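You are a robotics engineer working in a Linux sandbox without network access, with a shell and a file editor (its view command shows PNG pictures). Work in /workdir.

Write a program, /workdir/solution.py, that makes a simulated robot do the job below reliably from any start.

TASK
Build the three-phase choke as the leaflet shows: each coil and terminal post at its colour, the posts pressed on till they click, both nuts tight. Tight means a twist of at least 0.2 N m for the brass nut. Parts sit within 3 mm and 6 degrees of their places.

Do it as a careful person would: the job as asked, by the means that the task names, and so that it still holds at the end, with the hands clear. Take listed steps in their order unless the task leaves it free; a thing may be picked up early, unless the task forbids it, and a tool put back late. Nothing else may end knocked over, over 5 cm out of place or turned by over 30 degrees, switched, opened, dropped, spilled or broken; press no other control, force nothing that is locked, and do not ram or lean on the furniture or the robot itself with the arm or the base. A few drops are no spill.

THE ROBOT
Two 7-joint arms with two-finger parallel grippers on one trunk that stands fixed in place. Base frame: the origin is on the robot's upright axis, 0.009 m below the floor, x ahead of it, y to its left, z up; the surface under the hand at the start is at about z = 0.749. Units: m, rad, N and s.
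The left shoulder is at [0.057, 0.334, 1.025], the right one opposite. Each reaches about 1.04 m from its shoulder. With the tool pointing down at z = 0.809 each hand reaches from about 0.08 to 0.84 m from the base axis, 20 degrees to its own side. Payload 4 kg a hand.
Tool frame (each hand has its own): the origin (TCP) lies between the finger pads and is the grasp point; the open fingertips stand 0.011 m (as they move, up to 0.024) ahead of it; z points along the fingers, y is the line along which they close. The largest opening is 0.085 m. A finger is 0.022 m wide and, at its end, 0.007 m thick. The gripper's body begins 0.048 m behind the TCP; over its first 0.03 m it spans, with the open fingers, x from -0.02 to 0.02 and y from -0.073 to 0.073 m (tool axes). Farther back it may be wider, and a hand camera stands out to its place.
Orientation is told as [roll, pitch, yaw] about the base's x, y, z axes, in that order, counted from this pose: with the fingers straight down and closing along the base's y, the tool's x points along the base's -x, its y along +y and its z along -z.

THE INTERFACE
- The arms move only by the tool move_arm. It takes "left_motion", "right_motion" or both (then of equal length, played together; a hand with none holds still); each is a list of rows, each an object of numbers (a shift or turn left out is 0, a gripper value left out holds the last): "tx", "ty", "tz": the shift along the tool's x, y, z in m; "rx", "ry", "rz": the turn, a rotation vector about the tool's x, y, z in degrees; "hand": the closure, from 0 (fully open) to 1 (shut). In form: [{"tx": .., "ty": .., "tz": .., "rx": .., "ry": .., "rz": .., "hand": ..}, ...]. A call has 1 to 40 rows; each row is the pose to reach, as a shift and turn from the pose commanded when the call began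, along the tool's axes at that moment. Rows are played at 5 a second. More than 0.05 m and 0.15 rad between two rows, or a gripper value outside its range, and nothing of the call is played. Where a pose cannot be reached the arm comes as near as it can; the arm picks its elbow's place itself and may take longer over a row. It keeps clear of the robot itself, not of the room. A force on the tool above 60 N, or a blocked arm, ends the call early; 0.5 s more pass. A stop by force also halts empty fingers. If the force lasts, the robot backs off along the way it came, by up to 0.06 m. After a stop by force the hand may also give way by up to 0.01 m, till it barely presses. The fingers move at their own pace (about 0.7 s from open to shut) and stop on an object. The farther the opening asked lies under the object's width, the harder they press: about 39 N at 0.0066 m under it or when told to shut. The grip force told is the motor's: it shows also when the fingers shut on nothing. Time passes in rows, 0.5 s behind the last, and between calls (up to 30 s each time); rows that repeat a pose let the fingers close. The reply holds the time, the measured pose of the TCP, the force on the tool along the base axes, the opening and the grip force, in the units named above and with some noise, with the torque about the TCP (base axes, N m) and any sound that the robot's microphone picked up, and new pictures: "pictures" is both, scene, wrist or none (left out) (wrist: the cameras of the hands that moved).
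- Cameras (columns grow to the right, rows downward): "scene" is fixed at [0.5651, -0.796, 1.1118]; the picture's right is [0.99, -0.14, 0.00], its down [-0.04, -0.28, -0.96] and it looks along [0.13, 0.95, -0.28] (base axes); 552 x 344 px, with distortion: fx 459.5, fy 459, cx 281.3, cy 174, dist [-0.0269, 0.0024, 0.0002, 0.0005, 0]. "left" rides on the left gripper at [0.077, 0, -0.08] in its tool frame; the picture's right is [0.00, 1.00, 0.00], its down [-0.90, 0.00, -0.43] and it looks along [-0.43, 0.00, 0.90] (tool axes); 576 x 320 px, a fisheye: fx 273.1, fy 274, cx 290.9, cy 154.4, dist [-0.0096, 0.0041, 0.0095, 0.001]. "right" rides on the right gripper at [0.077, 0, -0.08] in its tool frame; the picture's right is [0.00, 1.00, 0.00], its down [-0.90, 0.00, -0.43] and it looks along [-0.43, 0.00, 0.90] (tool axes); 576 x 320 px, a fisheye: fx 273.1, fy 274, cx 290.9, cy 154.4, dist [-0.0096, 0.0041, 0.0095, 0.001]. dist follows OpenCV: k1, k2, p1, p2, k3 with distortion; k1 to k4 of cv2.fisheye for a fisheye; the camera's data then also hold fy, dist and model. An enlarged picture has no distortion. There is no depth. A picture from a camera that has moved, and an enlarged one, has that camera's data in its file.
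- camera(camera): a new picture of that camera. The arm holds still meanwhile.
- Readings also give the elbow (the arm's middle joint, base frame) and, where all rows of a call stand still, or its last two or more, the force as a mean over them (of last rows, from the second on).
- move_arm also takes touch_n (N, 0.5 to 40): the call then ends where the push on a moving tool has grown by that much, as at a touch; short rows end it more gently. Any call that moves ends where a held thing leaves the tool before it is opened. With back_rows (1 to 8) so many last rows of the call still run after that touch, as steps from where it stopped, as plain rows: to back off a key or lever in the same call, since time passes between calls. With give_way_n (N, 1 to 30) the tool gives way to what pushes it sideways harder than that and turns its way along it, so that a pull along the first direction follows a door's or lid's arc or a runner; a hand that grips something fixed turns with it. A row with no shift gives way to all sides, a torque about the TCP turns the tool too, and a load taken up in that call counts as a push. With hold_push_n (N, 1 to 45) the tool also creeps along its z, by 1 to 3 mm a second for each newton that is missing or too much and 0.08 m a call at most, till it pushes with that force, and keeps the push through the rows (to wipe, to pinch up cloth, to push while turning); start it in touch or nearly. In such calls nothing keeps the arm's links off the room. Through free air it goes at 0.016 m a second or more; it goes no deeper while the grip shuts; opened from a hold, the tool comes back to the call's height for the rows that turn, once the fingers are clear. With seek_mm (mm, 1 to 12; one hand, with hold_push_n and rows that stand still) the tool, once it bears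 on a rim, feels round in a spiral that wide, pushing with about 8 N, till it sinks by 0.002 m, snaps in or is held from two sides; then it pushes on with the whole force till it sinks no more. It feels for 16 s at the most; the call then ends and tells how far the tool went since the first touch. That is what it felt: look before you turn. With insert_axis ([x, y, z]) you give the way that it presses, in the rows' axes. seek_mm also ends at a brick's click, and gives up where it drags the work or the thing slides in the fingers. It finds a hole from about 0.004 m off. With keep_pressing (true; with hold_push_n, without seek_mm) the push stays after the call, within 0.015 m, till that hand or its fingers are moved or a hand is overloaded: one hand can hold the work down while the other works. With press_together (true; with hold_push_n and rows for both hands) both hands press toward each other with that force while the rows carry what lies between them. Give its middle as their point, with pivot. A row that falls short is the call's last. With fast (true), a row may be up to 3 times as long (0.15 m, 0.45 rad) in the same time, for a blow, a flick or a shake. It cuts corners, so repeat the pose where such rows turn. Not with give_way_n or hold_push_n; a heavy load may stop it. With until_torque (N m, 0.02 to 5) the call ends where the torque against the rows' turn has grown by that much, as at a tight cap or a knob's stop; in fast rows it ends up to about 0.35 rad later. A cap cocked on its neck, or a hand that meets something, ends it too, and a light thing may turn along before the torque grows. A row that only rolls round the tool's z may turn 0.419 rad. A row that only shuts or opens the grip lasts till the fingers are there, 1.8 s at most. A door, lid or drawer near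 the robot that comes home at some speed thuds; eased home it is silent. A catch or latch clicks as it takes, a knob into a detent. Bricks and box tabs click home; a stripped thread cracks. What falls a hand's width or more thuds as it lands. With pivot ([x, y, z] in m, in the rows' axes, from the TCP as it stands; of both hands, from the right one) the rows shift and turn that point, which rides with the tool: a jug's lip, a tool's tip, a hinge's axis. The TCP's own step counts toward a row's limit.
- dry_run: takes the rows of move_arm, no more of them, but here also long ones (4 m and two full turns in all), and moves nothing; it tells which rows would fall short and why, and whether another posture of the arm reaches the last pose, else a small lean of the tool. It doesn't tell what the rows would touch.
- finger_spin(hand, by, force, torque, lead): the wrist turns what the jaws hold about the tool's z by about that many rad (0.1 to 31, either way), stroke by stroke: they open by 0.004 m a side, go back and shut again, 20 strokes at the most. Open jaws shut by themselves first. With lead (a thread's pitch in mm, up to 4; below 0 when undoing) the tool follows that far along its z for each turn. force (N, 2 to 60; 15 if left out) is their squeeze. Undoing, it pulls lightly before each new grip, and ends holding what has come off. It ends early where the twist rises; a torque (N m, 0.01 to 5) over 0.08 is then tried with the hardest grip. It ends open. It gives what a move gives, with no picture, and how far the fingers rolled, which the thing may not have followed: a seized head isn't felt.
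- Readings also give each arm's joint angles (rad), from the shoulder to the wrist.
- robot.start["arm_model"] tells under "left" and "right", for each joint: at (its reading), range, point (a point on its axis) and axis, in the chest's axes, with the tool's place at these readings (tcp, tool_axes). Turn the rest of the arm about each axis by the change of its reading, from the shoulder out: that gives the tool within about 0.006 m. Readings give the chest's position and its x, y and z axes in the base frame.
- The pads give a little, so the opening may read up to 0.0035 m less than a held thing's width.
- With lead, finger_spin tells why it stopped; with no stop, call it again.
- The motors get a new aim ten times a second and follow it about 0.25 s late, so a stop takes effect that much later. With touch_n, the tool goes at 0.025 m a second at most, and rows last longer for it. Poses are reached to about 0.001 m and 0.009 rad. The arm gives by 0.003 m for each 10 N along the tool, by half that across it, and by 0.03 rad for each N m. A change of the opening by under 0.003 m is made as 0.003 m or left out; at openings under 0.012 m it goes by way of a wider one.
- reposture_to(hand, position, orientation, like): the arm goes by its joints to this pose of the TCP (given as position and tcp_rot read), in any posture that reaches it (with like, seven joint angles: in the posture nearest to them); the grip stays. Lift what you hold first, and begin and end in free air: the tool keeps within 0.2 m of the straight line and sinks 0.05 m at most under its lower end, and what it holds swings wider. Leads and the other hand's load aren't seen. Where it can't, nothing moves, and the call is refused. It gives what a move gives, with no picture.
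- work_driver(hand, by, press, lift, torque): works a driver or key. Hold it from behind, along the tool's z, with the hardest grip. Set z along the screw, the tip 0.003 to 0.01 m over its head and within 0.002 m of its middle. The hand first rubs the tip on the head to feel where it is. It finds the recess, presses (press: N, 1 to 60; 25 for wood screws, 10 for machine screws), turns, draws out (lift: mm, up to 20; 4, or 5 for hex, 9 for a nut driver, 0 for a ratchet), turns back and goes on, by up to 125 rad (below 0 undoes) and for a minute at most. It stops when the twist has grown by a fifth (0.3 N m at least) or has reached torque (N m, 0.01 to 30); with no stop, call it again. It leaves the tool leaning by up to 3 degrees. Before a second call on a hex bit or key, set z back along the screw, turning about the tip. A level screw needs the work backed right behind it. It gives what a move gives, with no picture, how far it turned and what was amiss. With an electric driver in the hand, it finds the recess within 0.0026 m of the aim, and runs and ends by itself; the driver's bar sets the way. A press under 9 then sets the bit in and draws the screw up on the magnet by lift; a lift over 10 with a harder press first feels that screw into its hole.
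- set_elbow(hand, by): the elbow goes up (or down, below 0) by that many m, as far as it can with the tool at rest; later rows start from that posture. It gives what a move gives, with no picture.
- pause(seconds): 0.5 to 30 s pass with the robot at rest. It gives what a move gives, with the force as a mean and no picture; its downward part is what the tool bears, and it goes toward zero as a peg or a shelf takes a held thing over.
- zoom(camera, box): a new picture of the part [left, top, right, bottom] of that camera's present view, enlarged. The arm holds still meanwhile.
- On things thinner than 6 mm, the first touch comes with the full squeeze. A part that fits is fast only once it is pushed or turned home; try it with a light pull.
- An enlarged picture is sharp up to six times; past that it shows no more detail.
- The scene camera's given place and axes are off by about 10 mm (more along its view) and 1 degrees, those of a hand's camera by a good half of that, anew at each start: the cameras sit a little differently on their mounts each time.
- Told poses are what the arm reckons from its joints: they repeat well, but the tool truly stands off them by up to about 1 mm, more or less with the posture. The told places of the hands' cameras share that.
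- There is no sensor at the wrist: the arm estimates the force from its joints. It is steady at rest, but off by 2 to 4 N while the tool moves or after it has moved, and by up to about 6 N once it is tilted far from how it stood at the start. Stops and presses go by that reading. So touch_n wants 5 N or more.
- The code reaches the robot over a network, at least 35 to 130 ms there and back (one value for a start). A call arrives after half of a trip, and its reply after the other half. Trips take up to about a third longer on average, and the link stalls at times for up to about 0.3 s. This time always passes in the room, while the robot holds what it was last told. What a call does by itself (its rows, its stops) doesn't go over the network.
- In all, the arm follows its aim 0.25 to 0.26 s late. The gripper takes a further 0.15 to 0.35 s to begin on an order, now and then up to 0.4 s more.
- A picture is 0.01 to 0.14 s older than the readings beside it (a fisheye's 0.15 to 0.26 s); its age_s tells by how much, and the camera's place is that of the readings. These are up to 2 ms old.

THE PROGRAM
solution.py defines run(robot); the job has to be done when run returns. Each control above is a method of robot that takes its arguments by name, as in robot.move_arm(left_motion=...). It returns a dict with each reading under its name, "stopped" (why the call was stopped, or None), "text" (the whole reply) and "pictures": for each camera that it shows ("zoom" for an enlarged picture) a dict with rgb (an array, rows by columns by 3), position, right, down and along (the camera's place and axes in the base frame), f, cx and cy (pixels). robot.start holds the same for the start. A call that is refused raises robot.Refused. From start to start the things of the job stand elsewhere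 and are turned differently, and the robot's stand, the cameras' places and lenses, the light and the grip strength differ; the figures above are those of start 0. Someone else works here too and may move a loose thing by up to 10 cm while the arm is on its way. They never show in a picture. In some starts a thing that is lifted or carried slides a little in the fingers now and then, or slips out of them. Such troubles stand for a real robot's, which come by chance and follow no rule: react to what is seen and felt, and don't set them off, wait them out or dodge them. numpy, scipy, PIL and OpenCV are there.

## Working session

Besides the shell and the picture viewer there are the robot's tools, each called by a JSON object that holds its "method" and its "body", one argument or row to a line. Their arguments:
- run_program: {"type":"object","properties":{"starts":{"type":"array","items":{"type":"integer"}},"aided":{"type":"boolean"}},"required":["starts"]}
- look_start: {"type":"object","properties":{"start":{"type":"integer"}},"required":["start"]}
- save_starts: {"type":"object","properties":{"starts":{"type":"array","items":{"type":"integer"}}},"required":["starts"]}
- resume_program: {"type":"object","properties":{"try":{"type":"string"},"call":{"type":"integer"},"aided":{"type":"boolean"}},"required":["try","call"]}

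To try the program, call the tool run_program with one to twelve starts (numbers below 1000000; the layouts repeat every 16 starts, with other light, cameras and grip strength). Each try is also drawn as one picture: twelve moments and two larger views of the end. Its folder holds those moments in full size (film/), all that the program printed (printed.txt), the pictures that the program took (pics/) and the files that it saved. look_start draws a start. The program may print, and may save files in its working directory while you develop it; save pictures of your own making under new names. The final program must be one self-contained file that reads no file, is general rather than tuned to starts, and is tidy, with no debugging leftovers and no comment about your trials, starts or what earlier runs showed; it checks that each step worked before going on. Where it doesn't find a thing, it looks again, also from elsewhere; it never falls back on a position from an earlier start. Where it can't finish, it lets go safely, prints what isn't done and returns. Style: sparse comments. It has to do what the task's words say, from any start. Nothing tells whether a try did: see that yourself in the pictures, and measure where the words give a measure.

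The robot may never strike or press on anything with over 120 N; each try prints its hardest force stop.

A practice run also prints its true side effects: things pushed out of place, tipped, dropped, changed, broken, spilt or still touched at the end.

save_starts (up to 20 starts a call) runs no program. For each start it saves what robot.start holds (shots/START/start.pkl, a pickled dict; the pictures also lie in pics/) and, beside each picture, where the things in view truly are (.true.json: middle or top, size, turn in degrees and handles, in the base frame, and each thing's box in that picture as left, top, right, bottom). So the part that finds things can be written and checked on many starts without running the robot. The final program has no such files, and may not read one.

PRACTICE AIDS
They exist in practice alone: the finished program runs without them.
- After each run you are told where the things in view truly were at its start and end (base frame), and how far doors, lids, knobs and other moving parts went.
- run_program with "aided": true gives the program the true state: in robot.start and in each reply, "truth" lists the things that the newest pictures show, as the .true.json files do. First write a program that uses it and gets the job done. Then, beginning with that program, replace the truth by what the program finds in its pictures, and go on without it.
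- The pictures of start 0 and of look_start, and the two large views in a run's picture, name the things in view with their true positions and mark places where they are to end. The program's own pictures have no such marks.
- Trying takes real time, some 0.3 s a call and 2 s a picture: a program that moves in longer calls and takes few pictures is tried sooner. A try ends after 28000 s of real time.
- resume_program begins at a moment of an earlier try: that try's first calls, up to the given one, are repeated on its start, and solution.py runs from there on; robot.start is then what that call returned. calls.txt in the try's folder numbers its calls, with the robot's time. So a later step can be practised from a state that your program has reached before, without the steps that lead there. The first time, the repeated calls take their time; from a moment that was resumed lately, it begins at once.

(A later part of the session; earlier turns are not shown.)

{"method": "run_program", "body": {
  "starts": [0,1,3,4,5,6,8,10,12,13,14,15],
  "aided": true
}}

```text
start 0: the program ran to its end; ended at 75 s after 65 calls; force stops 0; side effects: none; picture: runs/007_start0/film.png
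truly, at the start (base frame, m): choke foot middle [0.75, 0.01, 0.812], turned -74.0 degrees; lamination pack middle [0.743, 0.278, 0.795], turned -85.0 degrees; lamination pack middle [0.787, 0.282, 0.795], turned -85.0 degrees; lamination pack middle [0.831, 0.286, 0.795], turned -85.0 degrees; red coil middle [0.701, -0.273, 0.777], turned -78.0 degrees; yellow coil middle [0.742, -0.142, 0.777], turned -57.0 degrees; blue coil middle [0.777, -0.262, 0.777], turned -89.0 degrees; yoke pack middle [0.925, -0.126, 0.759], turned -78.0 degrees; clamp bar middle [0.64, -0.011, 0.76], turned -95.0 degrees; insulating sleeve middle [0.845, 0.038, 0.804], turned -51.0 degrees; insulating sleeve middle [0.878, -0.002, 0.804], turned -51.0 degrees; red terminal post middle [0.652, 0.132, 0.764], turned -82.0 degrees; yellow terminal post middle [0.588, 0.154, 0.764], turned -83.0 degrees; blue terminal post middle [0.638, 0.17, 0.764], turned -96.0 degrees; brass nut middle [0.692, 0.165, 0.757], turned -80.0 degrees; brass nut middle [0.687, 0.223, 0.757], turned -47.0 degrees
truly, at the end (base frame, m): choke foot middle [0.75, 0.01, 0.812], turned -74.0 degrees; lamination pack middle [0.743, 0.278, 0.795], turned -85.0 degrees; lamination pack middle [0.787, 0.282, 0.795], turned -85.0 degrees; lamination pack middle [0.831, 0.286, 0.795], turned -85.0 degrees; red coil middle [0.701, -0.273, 0.777], turned -78.0 degrees; yellow coil middle [0.742, -0.142, 0.777], turned -57.0 degrees; blue coil middle [0.777, -0.262, 0.777], turned -89.0 degrees; yoke pack middle [0.925, -0.126, 0.759], turned -78.0 degrees; clamp bar middle [0.64, -0.011, 0.76], turned -95.0 degrees; insulating sleeve middle [0.845, 0.038, 0.804], turned -51.0 degrees; insulating sleeve middle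 [0.878, -0.002, 0.804], turned -51.0 degrees; red terminal post middle [0.652, 0.132, 0.764], turned -82.0 degrees; yellow terminal post middle [0.588, 0.154, 0.764], turned -83.0 degrees; blue terminal post middle [0.638, 0.17, 0.764], turned -96.0 degrees; brass nut middle [0.692, 0.165, 0.757], turned -80.0 degrees; brass nut middle [0.687, 0.223, 0.757], turned -47.0 degrees

start 1: the program ran to its end; ended at 50 s after 58 calls; force stops 0; side effects: none; picture: runs/007_start1/film.png
truly, at the start (base frame, m): choke foot middle [0.687, -0.032, 0.799], turned -88.0 degrees; lamination pack middle [0.672, 0.216, 0.782], turned -78.0 degrees; lamination pack middle [0.715, 0.225, 0.782], turned -78.0 degrees; lamination pack middle [0.758, 0.235, 0.782], turned -78.0 degrees; red coil middle [0.567, -0.276, 0.764], turned -99.0 degrees; yellow coil middle [0.611, -0.189, 0.764], turned -95.0 degrees; blue coil middle [0.709, -0.268, 0.764], turned -92.0 degrees; yoke pack middle [0.789, -0.231, 0.746], turned -82.0 degrees; clamp bar middle [0.582, -0.009, 0.747], turned -72.0 degrees; insulating sleeve middle [0.802, 0.067, 0.791], turned -85.0 degrees; insulating sleeve middle [0.807, 0.015, 0.791], turned -85.0 degrees; red terminal post middle [0.479, 0.103, 0.751], turned -53.0 degrees; yellow terminal post middle [0.595, 0.192, 0.751], turned -68.0 degrees; blue terminal post middle [0.419, 0.106, 0.751], turned -101.0 degrees; brass nut middle [0.601, 0.133, 0.744], turned -84.0 degrees; brass nut middle [0.493, 0.189, 0.744], turned -111.0 degrees
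truly, at the end (base frame, m): choke foot middle [0.687, -0.032, 0.799], turned -88.0 degrees; lamination pack middle [0.672, 0.216, 0.782], turned -78.0 degrees; lamination pack middle [0.715, 0.225, 0.782], turned -78.0 degrees; lamination pack middle [0.758, 0.235, 0.782], turned -78.0 degrees; red coil middle [0.567, -0.276, 0.764], turned -99.0 degrees; yellow coil middle [0.611, -0.189, 0.764], turned -95.0 degrees; blue coil middle [0.709, -0.268, 0.764], turned -92.0 degrees; yoke pack middle [0.789, -0.231, 0.746], turned -82.0 degrees; clamp bar middle [0.582, -0.009, 0.747], turned -72.0 degrees; insulating sleeve middle [0.802, 0.067, 0.791], turned -85.0 degrees; insulating sleeve middle [0.807, 0.015, 0.791], turned -85.0 degrees; red terminal post middle [0.479, 0.103, 0.751], turned -53.0 degrees; yellow terminal post middle [0.595, 0.192, 0.751], turned -68.0 degrees; blue terminal post middle [0.419, 0.106, 0.751], turned -101.0 degrees; brass nut middle [0.601, 0.133, 0.744], turned -84.0 degrees; brass nut middle [0.493, 0.189, 0.744], turned -111.0 degrees

start 3: the program ran to its end; ended at 52 s after 58 calls; force stops 0; side effects: none; picture: runs/007_start3/film.png
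truly, at the start (base frame, m): choke foot middle [0.649, -0.009, 0.798], turned -80.0 degrees; lamination pack middle [0.677, 0.228, 0.781], turned -90.0 degrees; lamination pack middle [0.721, 0.228, 0.781], turned -90.0 degrees; lamination pack middle [0.765, 0.228, 0.781], turned -90.0 degrees; red coil middle [0.453, -0.183, 0.763], turned -68.0 degrees; yellow coil middle [0.449, -0.102, 0.763], turned -84.0 degrees; blue coil middle [0.582, -0.188, 0.763], turned -93.0 degrees; yoke pack middle [0.767, -0.253, 0.745], turned -92.0 degrees; clamp bar middle [0.548, -0.047, 0.746], turned -83.0 degrees; insulating sleeve middle [0.761, 0.01, 0.79], turned -95.0 degrees; insulating sleeve middle [0.756, -0.042, 0.79], turned -95.0 degrees; red terminal post middle [0.463, 0.039, 0.75], turned -96.0 degrees; yellow terminal post middle [0.561, 0.097, 0.75], turned -79.0 degrees; blue terminal post middle [0.481, 0.116, 0.75], turned -108.0 degrees; brass nut middle [0.621, 0.124, 0.743], turned -82.0 degrees; brass nut middle [0.584, 0.195, 0.743], turned -92.0 degrees
truly, at the end (base frame, m): choke foot middle [0.649, -0.009, 0.798], turned -80.0 degrees; lamination pack middle [0.677, 0.228, 0.781], turned -90.0 degrees; lamination pack middle [0.721, 0.228, 0.781], turned -90.0 degrees; lamination pack middle [0.765, 0.228, 0.781], turned -90.0 degrees; red coil middle [0.453, -0.183, 0.763], turned -68.0 degrees; yellow coil middle [0.449, -0.102, 0.763], turned -84.0 degrees; blue coil middle [0.582, -0.188, 0.763], turned -93.0 degrees; yoke pack middle [0.767, -0.253, 0.745], turned -92.0 degrees; clamp bar middle [0.548, -0.047, 0.746], turned -83.0 degrees; insulating sleeve middle [0.761, 0.01, 0.79], turned -95.0 degrees; insulating sleeve middle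 [0.756, -0.042, 0.79], turned -95.0 degrees; red terminal post middle [0.463, 0.039, 0.75], turned -96.0 degrees; yellow terminal post middle [0.561, 0.097, 0.75], turned -79.0 degrees; blue terminal post middle [0.481, 0.116, 0.75], turned -108.0 degrees; brass nut middle [0.621, 0.124, 0.743], turned -82.0 degrees; brass nut middle [0.584, 0.195, 0.743], turned -92.0 degrees

start 4: the program ran to its end; ended at 53 s after 58 calls; force stops 0; side effects: none; picture: runs/007_start4/film.png
truly, at the start (base frame, m): choke foot middle [0.602, 0.0, 0.801], turned -97.0 degrees; lamination pack middle [0.667, 0.195, 0.784], turned -97.0 degrees; lamination pack middle [0.711, 0.19, 0.784], turned -97.0 degrees; lamination pack middle [0.755, 0.184, 0.784], turned -97.0 degrees; red coil middle [0.417, -0.178, 0.766], turned -57.0 degrees; yellow coil middle [0.538, -0.192, 0.766], turned -94.0 degrees; blue coil middle [0.622, -0.207, 0.766], turned -96.0 degrees; yoke pack middle [0.724, -0.193, 0.748], turned -97.0 degrees; clamp bar middle [0.501, -0.006, 0.748], turned -92.0 degrees; insulating sleeve middle [0.753, 0.044, 0.793], turned -103.0 degrees; insulating sleeve middle [0.741, -0.007, 0.793], turned -103.0 degrees; red terminal post middle [0.451, 0.066, 0.753], turned -86.0 degrees; yellow terminal post middle [0.508, 0.154, 0.753], turned -66.0 degrees; blue terminal post middle [0.463, 0.17, 0.753], turned -103.0 degrees; brass nut middle [0.591, 0.161, 0.746], turned -105.0 degrees; brass nut middle [0.59, 0.244, 0.746], turned -127.0 degrees
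truly, at the end (base frame, m): choke foot middle [0.602, 0.0, 0.801], turned -97.0 degrees; lamination pack middle [0.667, 0.195, 0.784], turned -97.0 degrees; lamination pack middle [0.711, 0.19, 0.784], turned -97.0 degrees; lamination pack middle [0.755, 0.184, 0.784], turned -97.0 degrees; red coil middle [0.417, -0.178, 0.766], turned -57.0 degrees; yellow coil middle [0.538, -0.192, 0.766], turned -94.0 degrees; blue coil middle [0.622, -0.207, 0.766], turned -96.0 degrees; yoke pack middle [0.724, -0.193, 0.748], turned -97.0 degrees; clamp bar middle [0.501, -0.006, 0.748], turned -92.0 degrees; insulating sleeve middle [0.753, 0.044, 0.793], turned -103.0 degrees; insulating sleeve middle [0.741, -0.007, 0.793], turned -103.0 degrees; red terminal post middle [0.451, 0.066, 0.753], turned -86.0 degrees; yellow terminal post middle [0.508, 0.154, 0.753], turned -66.0 degrees; blue terminal post middle [0.463, 0.17, 0.753], turned -103.0 degrees; brass nut middle [0.591, 0.161, 0.746], turned -105.0 degrees; brass nut middle [0.59, 0.244, 0.746], turned -127.0 degrees

start 5: the program ran to its end; ended at 50 s after 58 calls; force stops 0; side effects: none; picture: runs/007_start5/film.png
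truly, at the start (base frame, m): choke foot middle [0.626, -0.058, 0.797], turned -108.0 degrees; lamination pack middle [0.687, 0.167, 0.78], turned -107.0 degrees; lamination pack middle [0.729, 0.154, 0.78], turned -107.0 degrees; lamination pack middle [0.771, 0.141, 0.78], turned -107.0 degrees; red coil middle [0.512, -0.319, 0.762], turned -98.0 degrees; yellow coil middle [0.47, -0.196, 0.762], turned -71.0 degrees; blue coil middle [0.555, -0.223, 0.762], turned -64.0 degrees; yoke pack middle [0.701, -0.313, 0.744], turned -86.0 degrees; clamp bar middle [0.52, -0.052, 0.745], turned -99.0 degrees; insulating sleeve middle [0.737, -0.032, 0.789], turned -103.0 degrees; insulating sleeve middle [0.726, -0.083, 0.789], turned -103.0 degrees; red terminal post middle [0.499, 0.084, 0.749], turned -118.0 degrees; yellow terminal post middle [0.564, 0.137, 0.749], turned -122.0 degrees; blue terminal post middle [0.404, 0.076, 0.749], turned -121.0 degrees; brass nut middle [0.622, 0.135, 0.742], turned -97.0 degrees; brass nut middle [0.603, 0.2, 0.742], turned -105.0 degrees
truly, at the end (base frame, m): choke foot middle [0.626, -0.058, 0.797], turned -108.0 degrees; lamination pack middle [0.687, 0.167, 0.78], turned -107.0 degrees; lamination pack middle [0.729, 0.154, 0.78], turned -107.0 degrees; lamination pack middle [0.771, 0.141, 0.78], turned -107.0 degrees; red coil middle [0.512, -0.319, 0.762], turned -98.0 degrees; yellow coil middle [0.47, -0.196, 0.762], turned -71.0 degrees; blue coil middle [0.555, -0.223, 0.762], turned -64.0 degrees; yoke pack middle [0.701, -0.313, 0.744], turned -86.0 degrees; clamp bar middle [0.52, -0.052, 0.745], turned -99.0 degrees; insulating sleeve middle [0.737, -0.032, 0.789], turned -103.0 degrees; insulating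 sleeve middle [0.726, -0.083, 0.789], turned -103.0 degrees; red terminal post middle [0.499, 0.084, 0.749], turned -118.0 degrees; yellow terminal post middle [0.564, 0.137, 0.749], turned -122.0 degrees; blue terminal post middle [0.404, 0.076, 0.749], turned -121.0 degrees; brass nut middle [0.622, 0.135, 0.742], turned -97.0 degrees; brass nut middle [0.603, 0.2, 0.742], turned -105.0 degrees

start 6: the program ran to its end; ended at 61 s after 59 calls; force stops 0; side effects: none; picture: runs/007_start6/film.png
truly, at the start (base frame, m): choke foot middle [0.615, 0.066, 0.806], turned -91.0 degrees; lamination pack middle [0.639, 0.272, 0.789], turned -92.0 degrees; lamination pack middle [0.683, 0.27, 0.789], turned -92.0 degrees; lamination pack middle [0.727, 0.269, 0.789], turned -92.0 degrees; red coil middle [0.485, -0.207, 0.771], turned -90.0 degrees; yellow coil middle [0.405, -0.055, 0.771], turned -88.0 degrees; blue coil middle [0.612, -0.113, 0.771], turned -91.0 degrees; yoke pack middle [0.694, -0.109, 0.753], turned -88.0 degrees; clamp bar middle [0.5, 0.009, 0.753], turned -82.0 degrees; insulating sleeve middle [0.724, 0.156, 0.798], turned -92.0 degrees; insulating sleeve middle [0.723, 0.104, 0.798], turned -92.0 degrees; red terminal post middle [0.57, 0.241, 0.758], turned -83.0 degrees; yellow terminal post middle [0.499, 0.183, 0.758], turned -104.0 degrees; blue terminal post middle [0.492, 0.299, 0.758], turned -89.0 degrees; brass nut middle [0.543, 0.198, 0.751], turned -86.0 degrees; brass nut middle [0.433, 0.217, 0.751], turned -105.0 degrees
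truly, at the end (base frame, m): choke foot middle [0.615, 0.066, 0.806], turned -91.0 degrees; lamination pack middle [0.639, 0.272, 0.789], turned -92.0 degrees; lamination pack middle [0.683, 0.27, 0.789], turned -92.0 degrees; lamination pack middle [0.727, 0.269, 0.789], turned -92.0 degrees; red coil middle [0.485, -0.207, 0.771], turned -90.0 degrees; yellow coil middle [0.405, -0.055, 0.771], turned -88.0 degrees; blue coil middle [0.612, -0.113, 0.771], turned -91.0 degrees; yoke pack middle [0.694, -0.109, 0.753], turned -88.0 degrees; clamp bar middle [0.5, 0.009, 0.753], turned -82.0 degrees; insulating sleeve middle [0.724, 0.156, 0.798], turned -92.0 degrees; insulating sleeve middle [0.723, 0.104, 0.798], turned -92.0 degrees; red terminal post middle [0.57, 0.241, 0.758], turned -83.0 degrees; yellow terminal post middle [0.499, 0.183, 0.758], turned -104.0 degrees; blue terminal post middle [0.492, 0.299, 0.758], turned -89.0 degrees; brass nut middle [0.543, 0.198, 0.751], turned -86.0 degrees; brass nut middle [0.433, 0.217, 0.751], turned -105.0 degrees

start 8: the program ran to its end; ended at 51 s after 58 calls; force stops 0; side effects: none; picture: runs/007_start8/film.png
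truly, at the start (base frame, m): choke foot middle [0.666, -0.007, 0.795], turned -88.0 degrees; lamination pack middle [0.678, 0.205, 0.778], turned -91.0 degrees; lamination pack middle [0.721, 0.205, 0.778], turned -91.0 degrees; lamination pack middle [0.765, 0.204, 0.778], turned -91.0 degrees; red coil middle [0.598, -0.275, 0.76], turned -94.0 degrees; yellow coil middle [0.468, -0.09, 0.76], turned -80.0 degrees; blue coil middle [0.63, -0.17, 0.76], turned -123.0 degrees; yoke pack middle [0.75, -0.17, 0.742], turned -88.0 degrees; clamp bar middle [0.536, -0.031, 0.743], turned -84.0 degrees; insulating sleeve middle [0.762, 0.079, 0.787], turned -87.0 degrees; insulating sleeve middle [0.765, 0.027, 0.787], turned -87.0 degrees; red terminal post middle [0.461, 0.015, 0.747], turned -62.0 degrees; yellow terminal post middle [0.482, 0.179, 0.747], turned -89.0 degrees; blue terminal post middle [0.456, 0.136, 0.747], turned -53.0 degrees; brass nut middle [0.615, 0.138, 0.74], turned -77.0 degrees; brass nut middle [0.619, 0.211, 0.74], turned -77.0 degrees
truly, at the end (base frame, m): choke foot middle [0.666, -0.007, 0.795], turned -88.0 degrees; lamination pack middle [0.678, 0.205, 0.778], turned -91.0 degrees; lamination pack middle [0.721, 0.205, 0.778], turned -91.0 degrees; lamination pack middle [0.765, 0.204, 0.778], turned -91.0 degrees; red coil middle [0.598, -0.275, 0.76], turned -94.0 degrees; yellow coil middle [0.468, -0.09, 0.76], turned -80.0 degrees; blue coil middle [0.63, -0.17, 0.76], turned -123.0 degrees; yoke pack middle [0.75, -0.17, 0.742], turned -88.0 degrees; clamp bar middle [0.536, -0.031, 0.743], turned -84.0 degrees; insulating sleeve middle [0.762, 0.079, 0.787], turned -87.0 degrees; insulating sleeve middle [0.765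, 0.027, 0.787], turned -87.0 degrees; red terminal post middle [0.461, 0.015, 0.747], turned -62.0 degrees; yellow terminal post middle [0.482, 0.179, 0.747], turned -89.0 degrees; blue terminal post middle [0.456, 0.136, 0.747], turned -53.0 degrees; brass nut middle [0.615, 0.138, 0.74], turned -77.0 degrees; brass nut middle [0.619, 0.211, 0.74], turned -77.0 degrees

start 10: the program ran to its end; ended at 51 s after 58 calls; force stops 0; side effects: none; picture: runs/007_start10/film.png
truly, at the start (base frame, m): choke foot middle [0.652, 0.034, 0.794], turned -94.0 degrees; lamination pack middle [0.667, 0.275, 0.777], turned -71.0 degrees; lamination pack middle [0.709, 0.289, 0.777], turned -71.0 degrees; lamination pack middle [0.751, 0.303, 0.777], turned -71.0 degrees; red coil middle [0.49, -0.108, 0.759], turned -93.0 degrees; yellow coil middle [0.594, -0.143, 0.759], turned -105.0 degrees; blue coil middle [0.661, -0.246, 0.759], turned -52.0 degrees; yoke pack middle [0.796, -0.119, 0.741], turned -56.0 degrees; clamp bar middle [0.552, 0.014, 0.742], turned -82.0 degrees; insulating sleeve middle [0.768, 0.077, 0.786], turned -104.0 degrees; insulating sleeve middle [0.755, 0.027, 0.786], turned -104.0 degrees; red terminal post middle [0.475, 0.062, 0.746], turned -91.0 degrees; yellow terminal post middle [0.434, 0.112, 0.746], turned -64.0 degrees; blue terminal post middle [0.413, 0.235, 0.746], turned -107.0 degrees; brass nut middle [0.576, 0.198, 0.739], turned -87.0 degrees; brass nut middle [0.572, 0.286, 0.739], turned -65.0 degrees
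truly, at the end (base frame, m): choke foot middle [0.652, 0.034, 0.794], turned -94.0 degrees; lamination pack middle [0.667, 0.275, 0.777], turned -71.0 degrees; lamination pack middle [0.709, 0.289, 0.777], turned -71.0 degrees; lamination pack middle [0.751, 0.303, 0.777], turned -71.0 degrees; red coil middle [0.49, -0.108, 0.759], turned -93.0 degrees; yellow coil middle [0.594, -0.143, 0.759], turned -105.0 degrees; blue coil middle [0.661, -0.246, 0.759], turned -52.0 degrees; yoke pack middle [0.796, -0.119, 0.741], turned -56.0 degrees; clamp bar middle [0.552, 0.014, 0.742], turned -82.0 degrees; insulating sleeve middle [0.768, 0.077, 0.786], turned -104.0 degrees; insulating sleeve middle [0.755, 0.027, 0.786], turned -104.0 degrees; red terminal post middle [0.475, 0.062, 0.746], turned -91.0 degrees; yellow terminal post middle [0.434, 0.112, 0.746], turned -64.0 degrees; blue terminal post middle [0.413, 0.235, 0.746], turned -107.0 degrees; brass nut middle [0.576, 0.198, 0.739], turned -87.0 degrees; brass nut middle [0.572, 0.286, 0.739], turned -65.0 degrees

start 12: the program ran to its end; ended at 70 s after 59 calls; force stops 0; side effects: none; picture: runs/007_start12/film.png
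truly, at the start (base frame, m): choke foot middle [0.62, 0.032, 0.812], turned -87.0 degrees; lamination pack middle [0.663, 0.222, 0.795], turned -84.0 degrees; lamination pack middle [0.707, 0.226, 0.795], turned -84.0 degrees; lamination pack middle [0.75, 0.231, 0.795], turned -84.0 degrees; red coil middle [0.48, -0.194, 0.777], turned -87.0 degrees; yellow coil middle [0.572, -0.135, 0.777], turned -71.0 degrees; blue coil middle [0.663, -0.205, 0.777], turned -84.0 degrees; yoke pack middle [0.744, -0.189, 0.759], turned -98.0 degrees; clamp bar middle [0.499, 0.013, 0.759], turned -99.0 degrees; insulating sleeve middle [0.712, 0.092, 0.804], turned -66.0 degrees; insulating sleeve middle [0.733, 0.045, 0.804], turned -66.0 degrees; red terminal post middle [0.42, 0.093, 0.764], turned -78.0 degrees; yellow terminal post middle [0.523, 0.229, 0.764], turned -58.0 degrees; blue terminal post middle [0.449, 0.271, 0.764], turned -66.0 degrees; brass nut middle [0.604, 0.167, 0.757], turned -108.0 degrees; brass nut middle [0.564, 0.291, 0.757], turned -61.0 degrees
truly, at the end (base frame, m): choke foot middle [0.62, 0.032, 0.812], turned -87.0 degrees; lamination pack middle [0.663, 0.222, 0.795], turned -84.0 degrees; lamination pack middle [0.707, 0.226, 0.795], turned -84.0 degrees; lamination pack middle [0.75, 0.231, 0.795], turned -84.0 degrees; red coil middle [0.48, -0.194, 0.777], turned -87.0 degrees; yellow coil middle [0.572, -0.135, 0.777], turned -71.0 degrees; blue coil middle [0.663, -0.205, 0.777], turned -84.0 degrees; yoke pack middle [0.744, -0.189, 0.759], turned -98.0 degrees; clamp bar middle [0.499, 0.013, 0.759], turned -99.0 degrees; insulating sleeve middle [0.712, 0.092, 0.804], turned -66.0 degrees; insulating sleeve middle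 [0.733, 0.045, 0.804], turned -66.0 degrees; red terminal post middle [0.42, 0.093, 0.764], turned -78.0 degrees; yellow terminal post middle [0.523, 0.229, 0.764], turned -58.0 degrees; blue terminal post middle [0.449, 0.271, 0.764], turned -66.0 degrees; brass nut middle [0.604, 0.167, 0.757], turned -108.0 degrees; brass nut middle [0.564, 0.291, 0.757], turned -61.0 degrees

start 13: the program ran to its end; ended at 52 s after 58 calls; force stops 0; side effects: none; picture: runs/007_start13/film.png
truly, at the start (base frame, m): choke foot middle [0.687, 0.082, 0.802], turned -79.0 degrees; lamination pack middle [0.68, 0.326, 0.785], turned -96.0 degrees; lamination pack middle [0.724, 0.322, 0.785], turned -96.0 degrees; lamination pack middle [0.768, 0.318, 0.785], turned -96.0 degrees; red coil middle [0.541, -0.139, 0.767], turned -90.0 degrees; yellow coil middle [0.543, -0.058, 0.767], turned -63.0 degrees; blue coil middle [0.769, -0.203, 0.767], turned -78.0 degrees; yoke pack middle [0.853, -0.124, 0.749], turned -90.0 degrees; clamp bar middle [0.607, 0.023, 0.749], turned -75.0 degrees; insulating sleeve middle [0.807, 0.134, 0.794], turned -105.0 degrees; insulating sleeve middle [0.794, 0.084, 0.794], turned -105.0 degrees; red terminal post middle [0.487, 0.068, 0.754], turned -89.0 degrees; yellow terminal post middle [0.455, 0.107, 0.754], turned -57.0 degrees; blue terminal post middle [0.519, 0.236, 0.754], turned -65.0 degrees; brass nut middle [0.633, 0.205, 0.747], turned -70.0 degrees; brass nut middle [0.601, 0.266, 0.747], turned -99.0 degrees
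truly, at the end (base frame, m): choke foot middle [0.687, 0.082, 0.802], turned -79.0 degrees; lamination pack middle [0.68, 0.326, 0.785], turned -96.0 degrees; lamination pack middle [0.724, 0.322, 0.785], turned -96.0 degrees; lamination pack middle [0.768, 0.318, 0.785], turned -96.0 degrees; red coil middle [0.541, -0.139, 0.767], turned -90.0 degrees; yellow coil middle [0.543, -0.058, 0.767], turned -63.0 degrees; blue coil middle [0.769, -0.203, 0.767], turned -78.0 degrees; yoke pack middle [0.853, -0.124, 0.749], turned -90.0 degrees; clamp bar middle [0.607, 0.023, 0.749], turned -75.0 degrees; insulating sleeve middle [0.807, 0.134, 0.794], turned -105.0 degrees; insulating sleeve middle [0.794, 0.084, 0.794], turned -105.0 degrees; red terminal post middle [0.487, 0.068, 0.754], turned -89.0 degrees; yellow terminal post middle [0.455, 0.107, 0.754], turned -57.0 degrees; blue terminal post middle [0.519, 0.236, 0.754], turned -65.0 degrees; brass nut middle [0.633, 0.205, 0.747], turned -70.0 degrees; brass nut middle [0.601, 0.266, 0.747], turned -99.0 degrees

start 14: the program ran to its end; ended at 68 s after 59 calls; force stops 0; side effects: none; picture: runs/007_start14/film.png
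truly, at the start (base frame, m): choke foot middle [0.614, 0.088, 0.793], turned -84.0 degrees; lamination pack middle [0.643, 0.325, 0.776], turned -95.0 degrees; lamination pack middle [0.687, 0.321, 0.776], turned -95.0 degrees; lamination pack middle [0.73, 0.317, 0.776], turned -95.0 degrees; red coil middle [0.423, -0.054, 0.758], turned -80.0 degrees; yellow coil middle [0.596, -0.114, 0.758], turned -79.0 degrees; blue coil middle [0.571, -0.201, 0.758], turned -81.0 degrees; yoke pack middle [0.772, -0.14, 0.74], turned -81.0 degrees; clamp bar middle [0.512, 0.052, 0.741], turned -87.0 degrees; insulating sleeve middle [0.74, 0.048, 0.785], turned -101.0 degrees; insulating sleeve middle [0.73, -0.003, 0.785], turned -101.0 degrees; red terminal post middle [0.426, 0.127, 0.745], turned -91.0 degrees; yellow terminal post middle [0.506, 0.194, 0.745], turned -119.0 degrees; blue terminal post middle [0.576, 0.353, 0.745], turned -81.0 degrees; brass nut middle [0.589, 0.243, 0.738], turned -81.0 degrees; brass nut middle [0.562, 0.291, 0.738], turned -72.0 degrees
truly, at the end (base frame, m): choke foot middle [0.614, 0.088, 0.793], turned -84.0 degrees; lamination pack middle [0.643, 0.325, 0.776], turned -95.0 degrees; lamination pack middle [0.687, 0.321, 0.776], turned -95.0 degrees; lamination pack middle [0.73, 0.317, 0.776], turned -95.0 degrees; red coil middle [0.423, -0.054, 0.758], turned -80.0 degrees; yellow coil middle [0.596, -0.114, 0.758], turned -79.0 degrees; blue coil middle [0.571, -0.201, 0.758], turned -81.0 degrees; yoke pack middle [0.772, -0.14, 0.74], turned -81.0 degrees; clamp bar middle [0.512, 0.052, 0.741], turned -87.0 degrees; insulating sleeve middle [0.74, 0.048, 0.785], turned -101.0 degrees; insulating sleeve middle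 [0.73, -0.003, 0.785], turned -101.0 degrees; red terminal post middle [0.426, 0.127, 0.745], turned -91.0 degrees; yellow terminal post middle [0.506, 0.194, 0.745], turned -119.0 degrees; blue terminal post middle [0.576, 0.353, 0.745], turned -81.0 degrees; brass nut middle [0.589, 0.243, 0.738], turned -81.0 degrees; brass nut middle [0.562, 0.291, 0.738], turned -72.0 degrees

start 15: the program ran to its end; ended at 50 s after 58 calls; force stops 0; side effects: none; picture: runs/007_start15/film.png
truly, at the start (base frame, m): choke foot middle [0.629, -0.019, 0.812], turned -93.0 degrees; lamination pack middle [0.65, 0.175, 0.795], turned -84.0 degrees; lamination pack middle [0.694, 0.179, 0.795], turned -84.0 degrees; lamination pack middle [0.738, 0.184, 0.795], turned -84.0 degrees; red coil middle [0.426, -0.242, 0.777], turned -97.0 degrees; yellow coil middle [0.56, -0.171, 0.777], turned -120.0 degrees; blue coil middle [0.651, -0.244, 0.777], turned -128.0 degrees; yoke pack middle [0.736, -0.165, 0.759], turned -84.0 degrees; clamp bar middle [0.466, -0.075, 0.759], turned -110.0 degrees; insulating sleeve middle [0.735, -0.009, 0.804], turned -85.0 degrees; insulating sleeve middle [0.739, -0.061, 0.804], turned -85.0 degrees; red terminal post middle [0.468, 0.104, 0.764], turned -86.0 degrees; yellow terminal post middle [0.479, 0.192, 0.764], turned -100.0 degrees; blue terminal post middle [0.565, 0.272, 0.764], turned -70.0 degrees; brass nut middle [0.526, 0.066, 0.757], turned -66.0 degrees; brass nut middle [0.574, 0.134, 0.757], turned -75.0 degrees
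truly, at the end (base frame, m): choke foot middle [0.629, -0.019, 0.812], turned -93.0 degrees; lamination pack middle [0.65, 0.175, 0.795], turned -84.0 degrees; lamination pack middle [0.694, 0.179, 0.795], turned -84.0 degrees; lamination pack middle [0.738, 0.184, 0.795], turned -84.0 degrees; red coil middle [0.426, -0.242, 0.777], turned -97.0 degrees; yellow coil middle [0.56, -0.171, 0.777], turned -120.0 degrees; blue coil middle [0.651, -0.244, 0.777], turned -128.0 degrees; yoke pack middle [0.736, -0.165, 0.759], turned -84.0 degrees; clamp bar middle [0.466, -0.075, 0.759], turned -110.0 degrees; insulating sleeve middle [0.735, -0.009, 0.804], turned -85.0 degrees; insulating sleeve middle [0.739, -0.061, 0.804], turned -85.0 degrees; red terminal post middle [0.468, 0.104, 0.764], turned -86.0 degrees; yellow terminal post middle [0.479, 0.192, 0.764], turned -100.0 degrees; blue terminal post middle [0.565, 0.272, 0.764], turned -70.0 degrees; brass nut middle [0.526, 0.066, 0.757], turned -66.0 degrees; brass nut middle [0.574, 0.134, 0.757], turned -75.0 degrees
```

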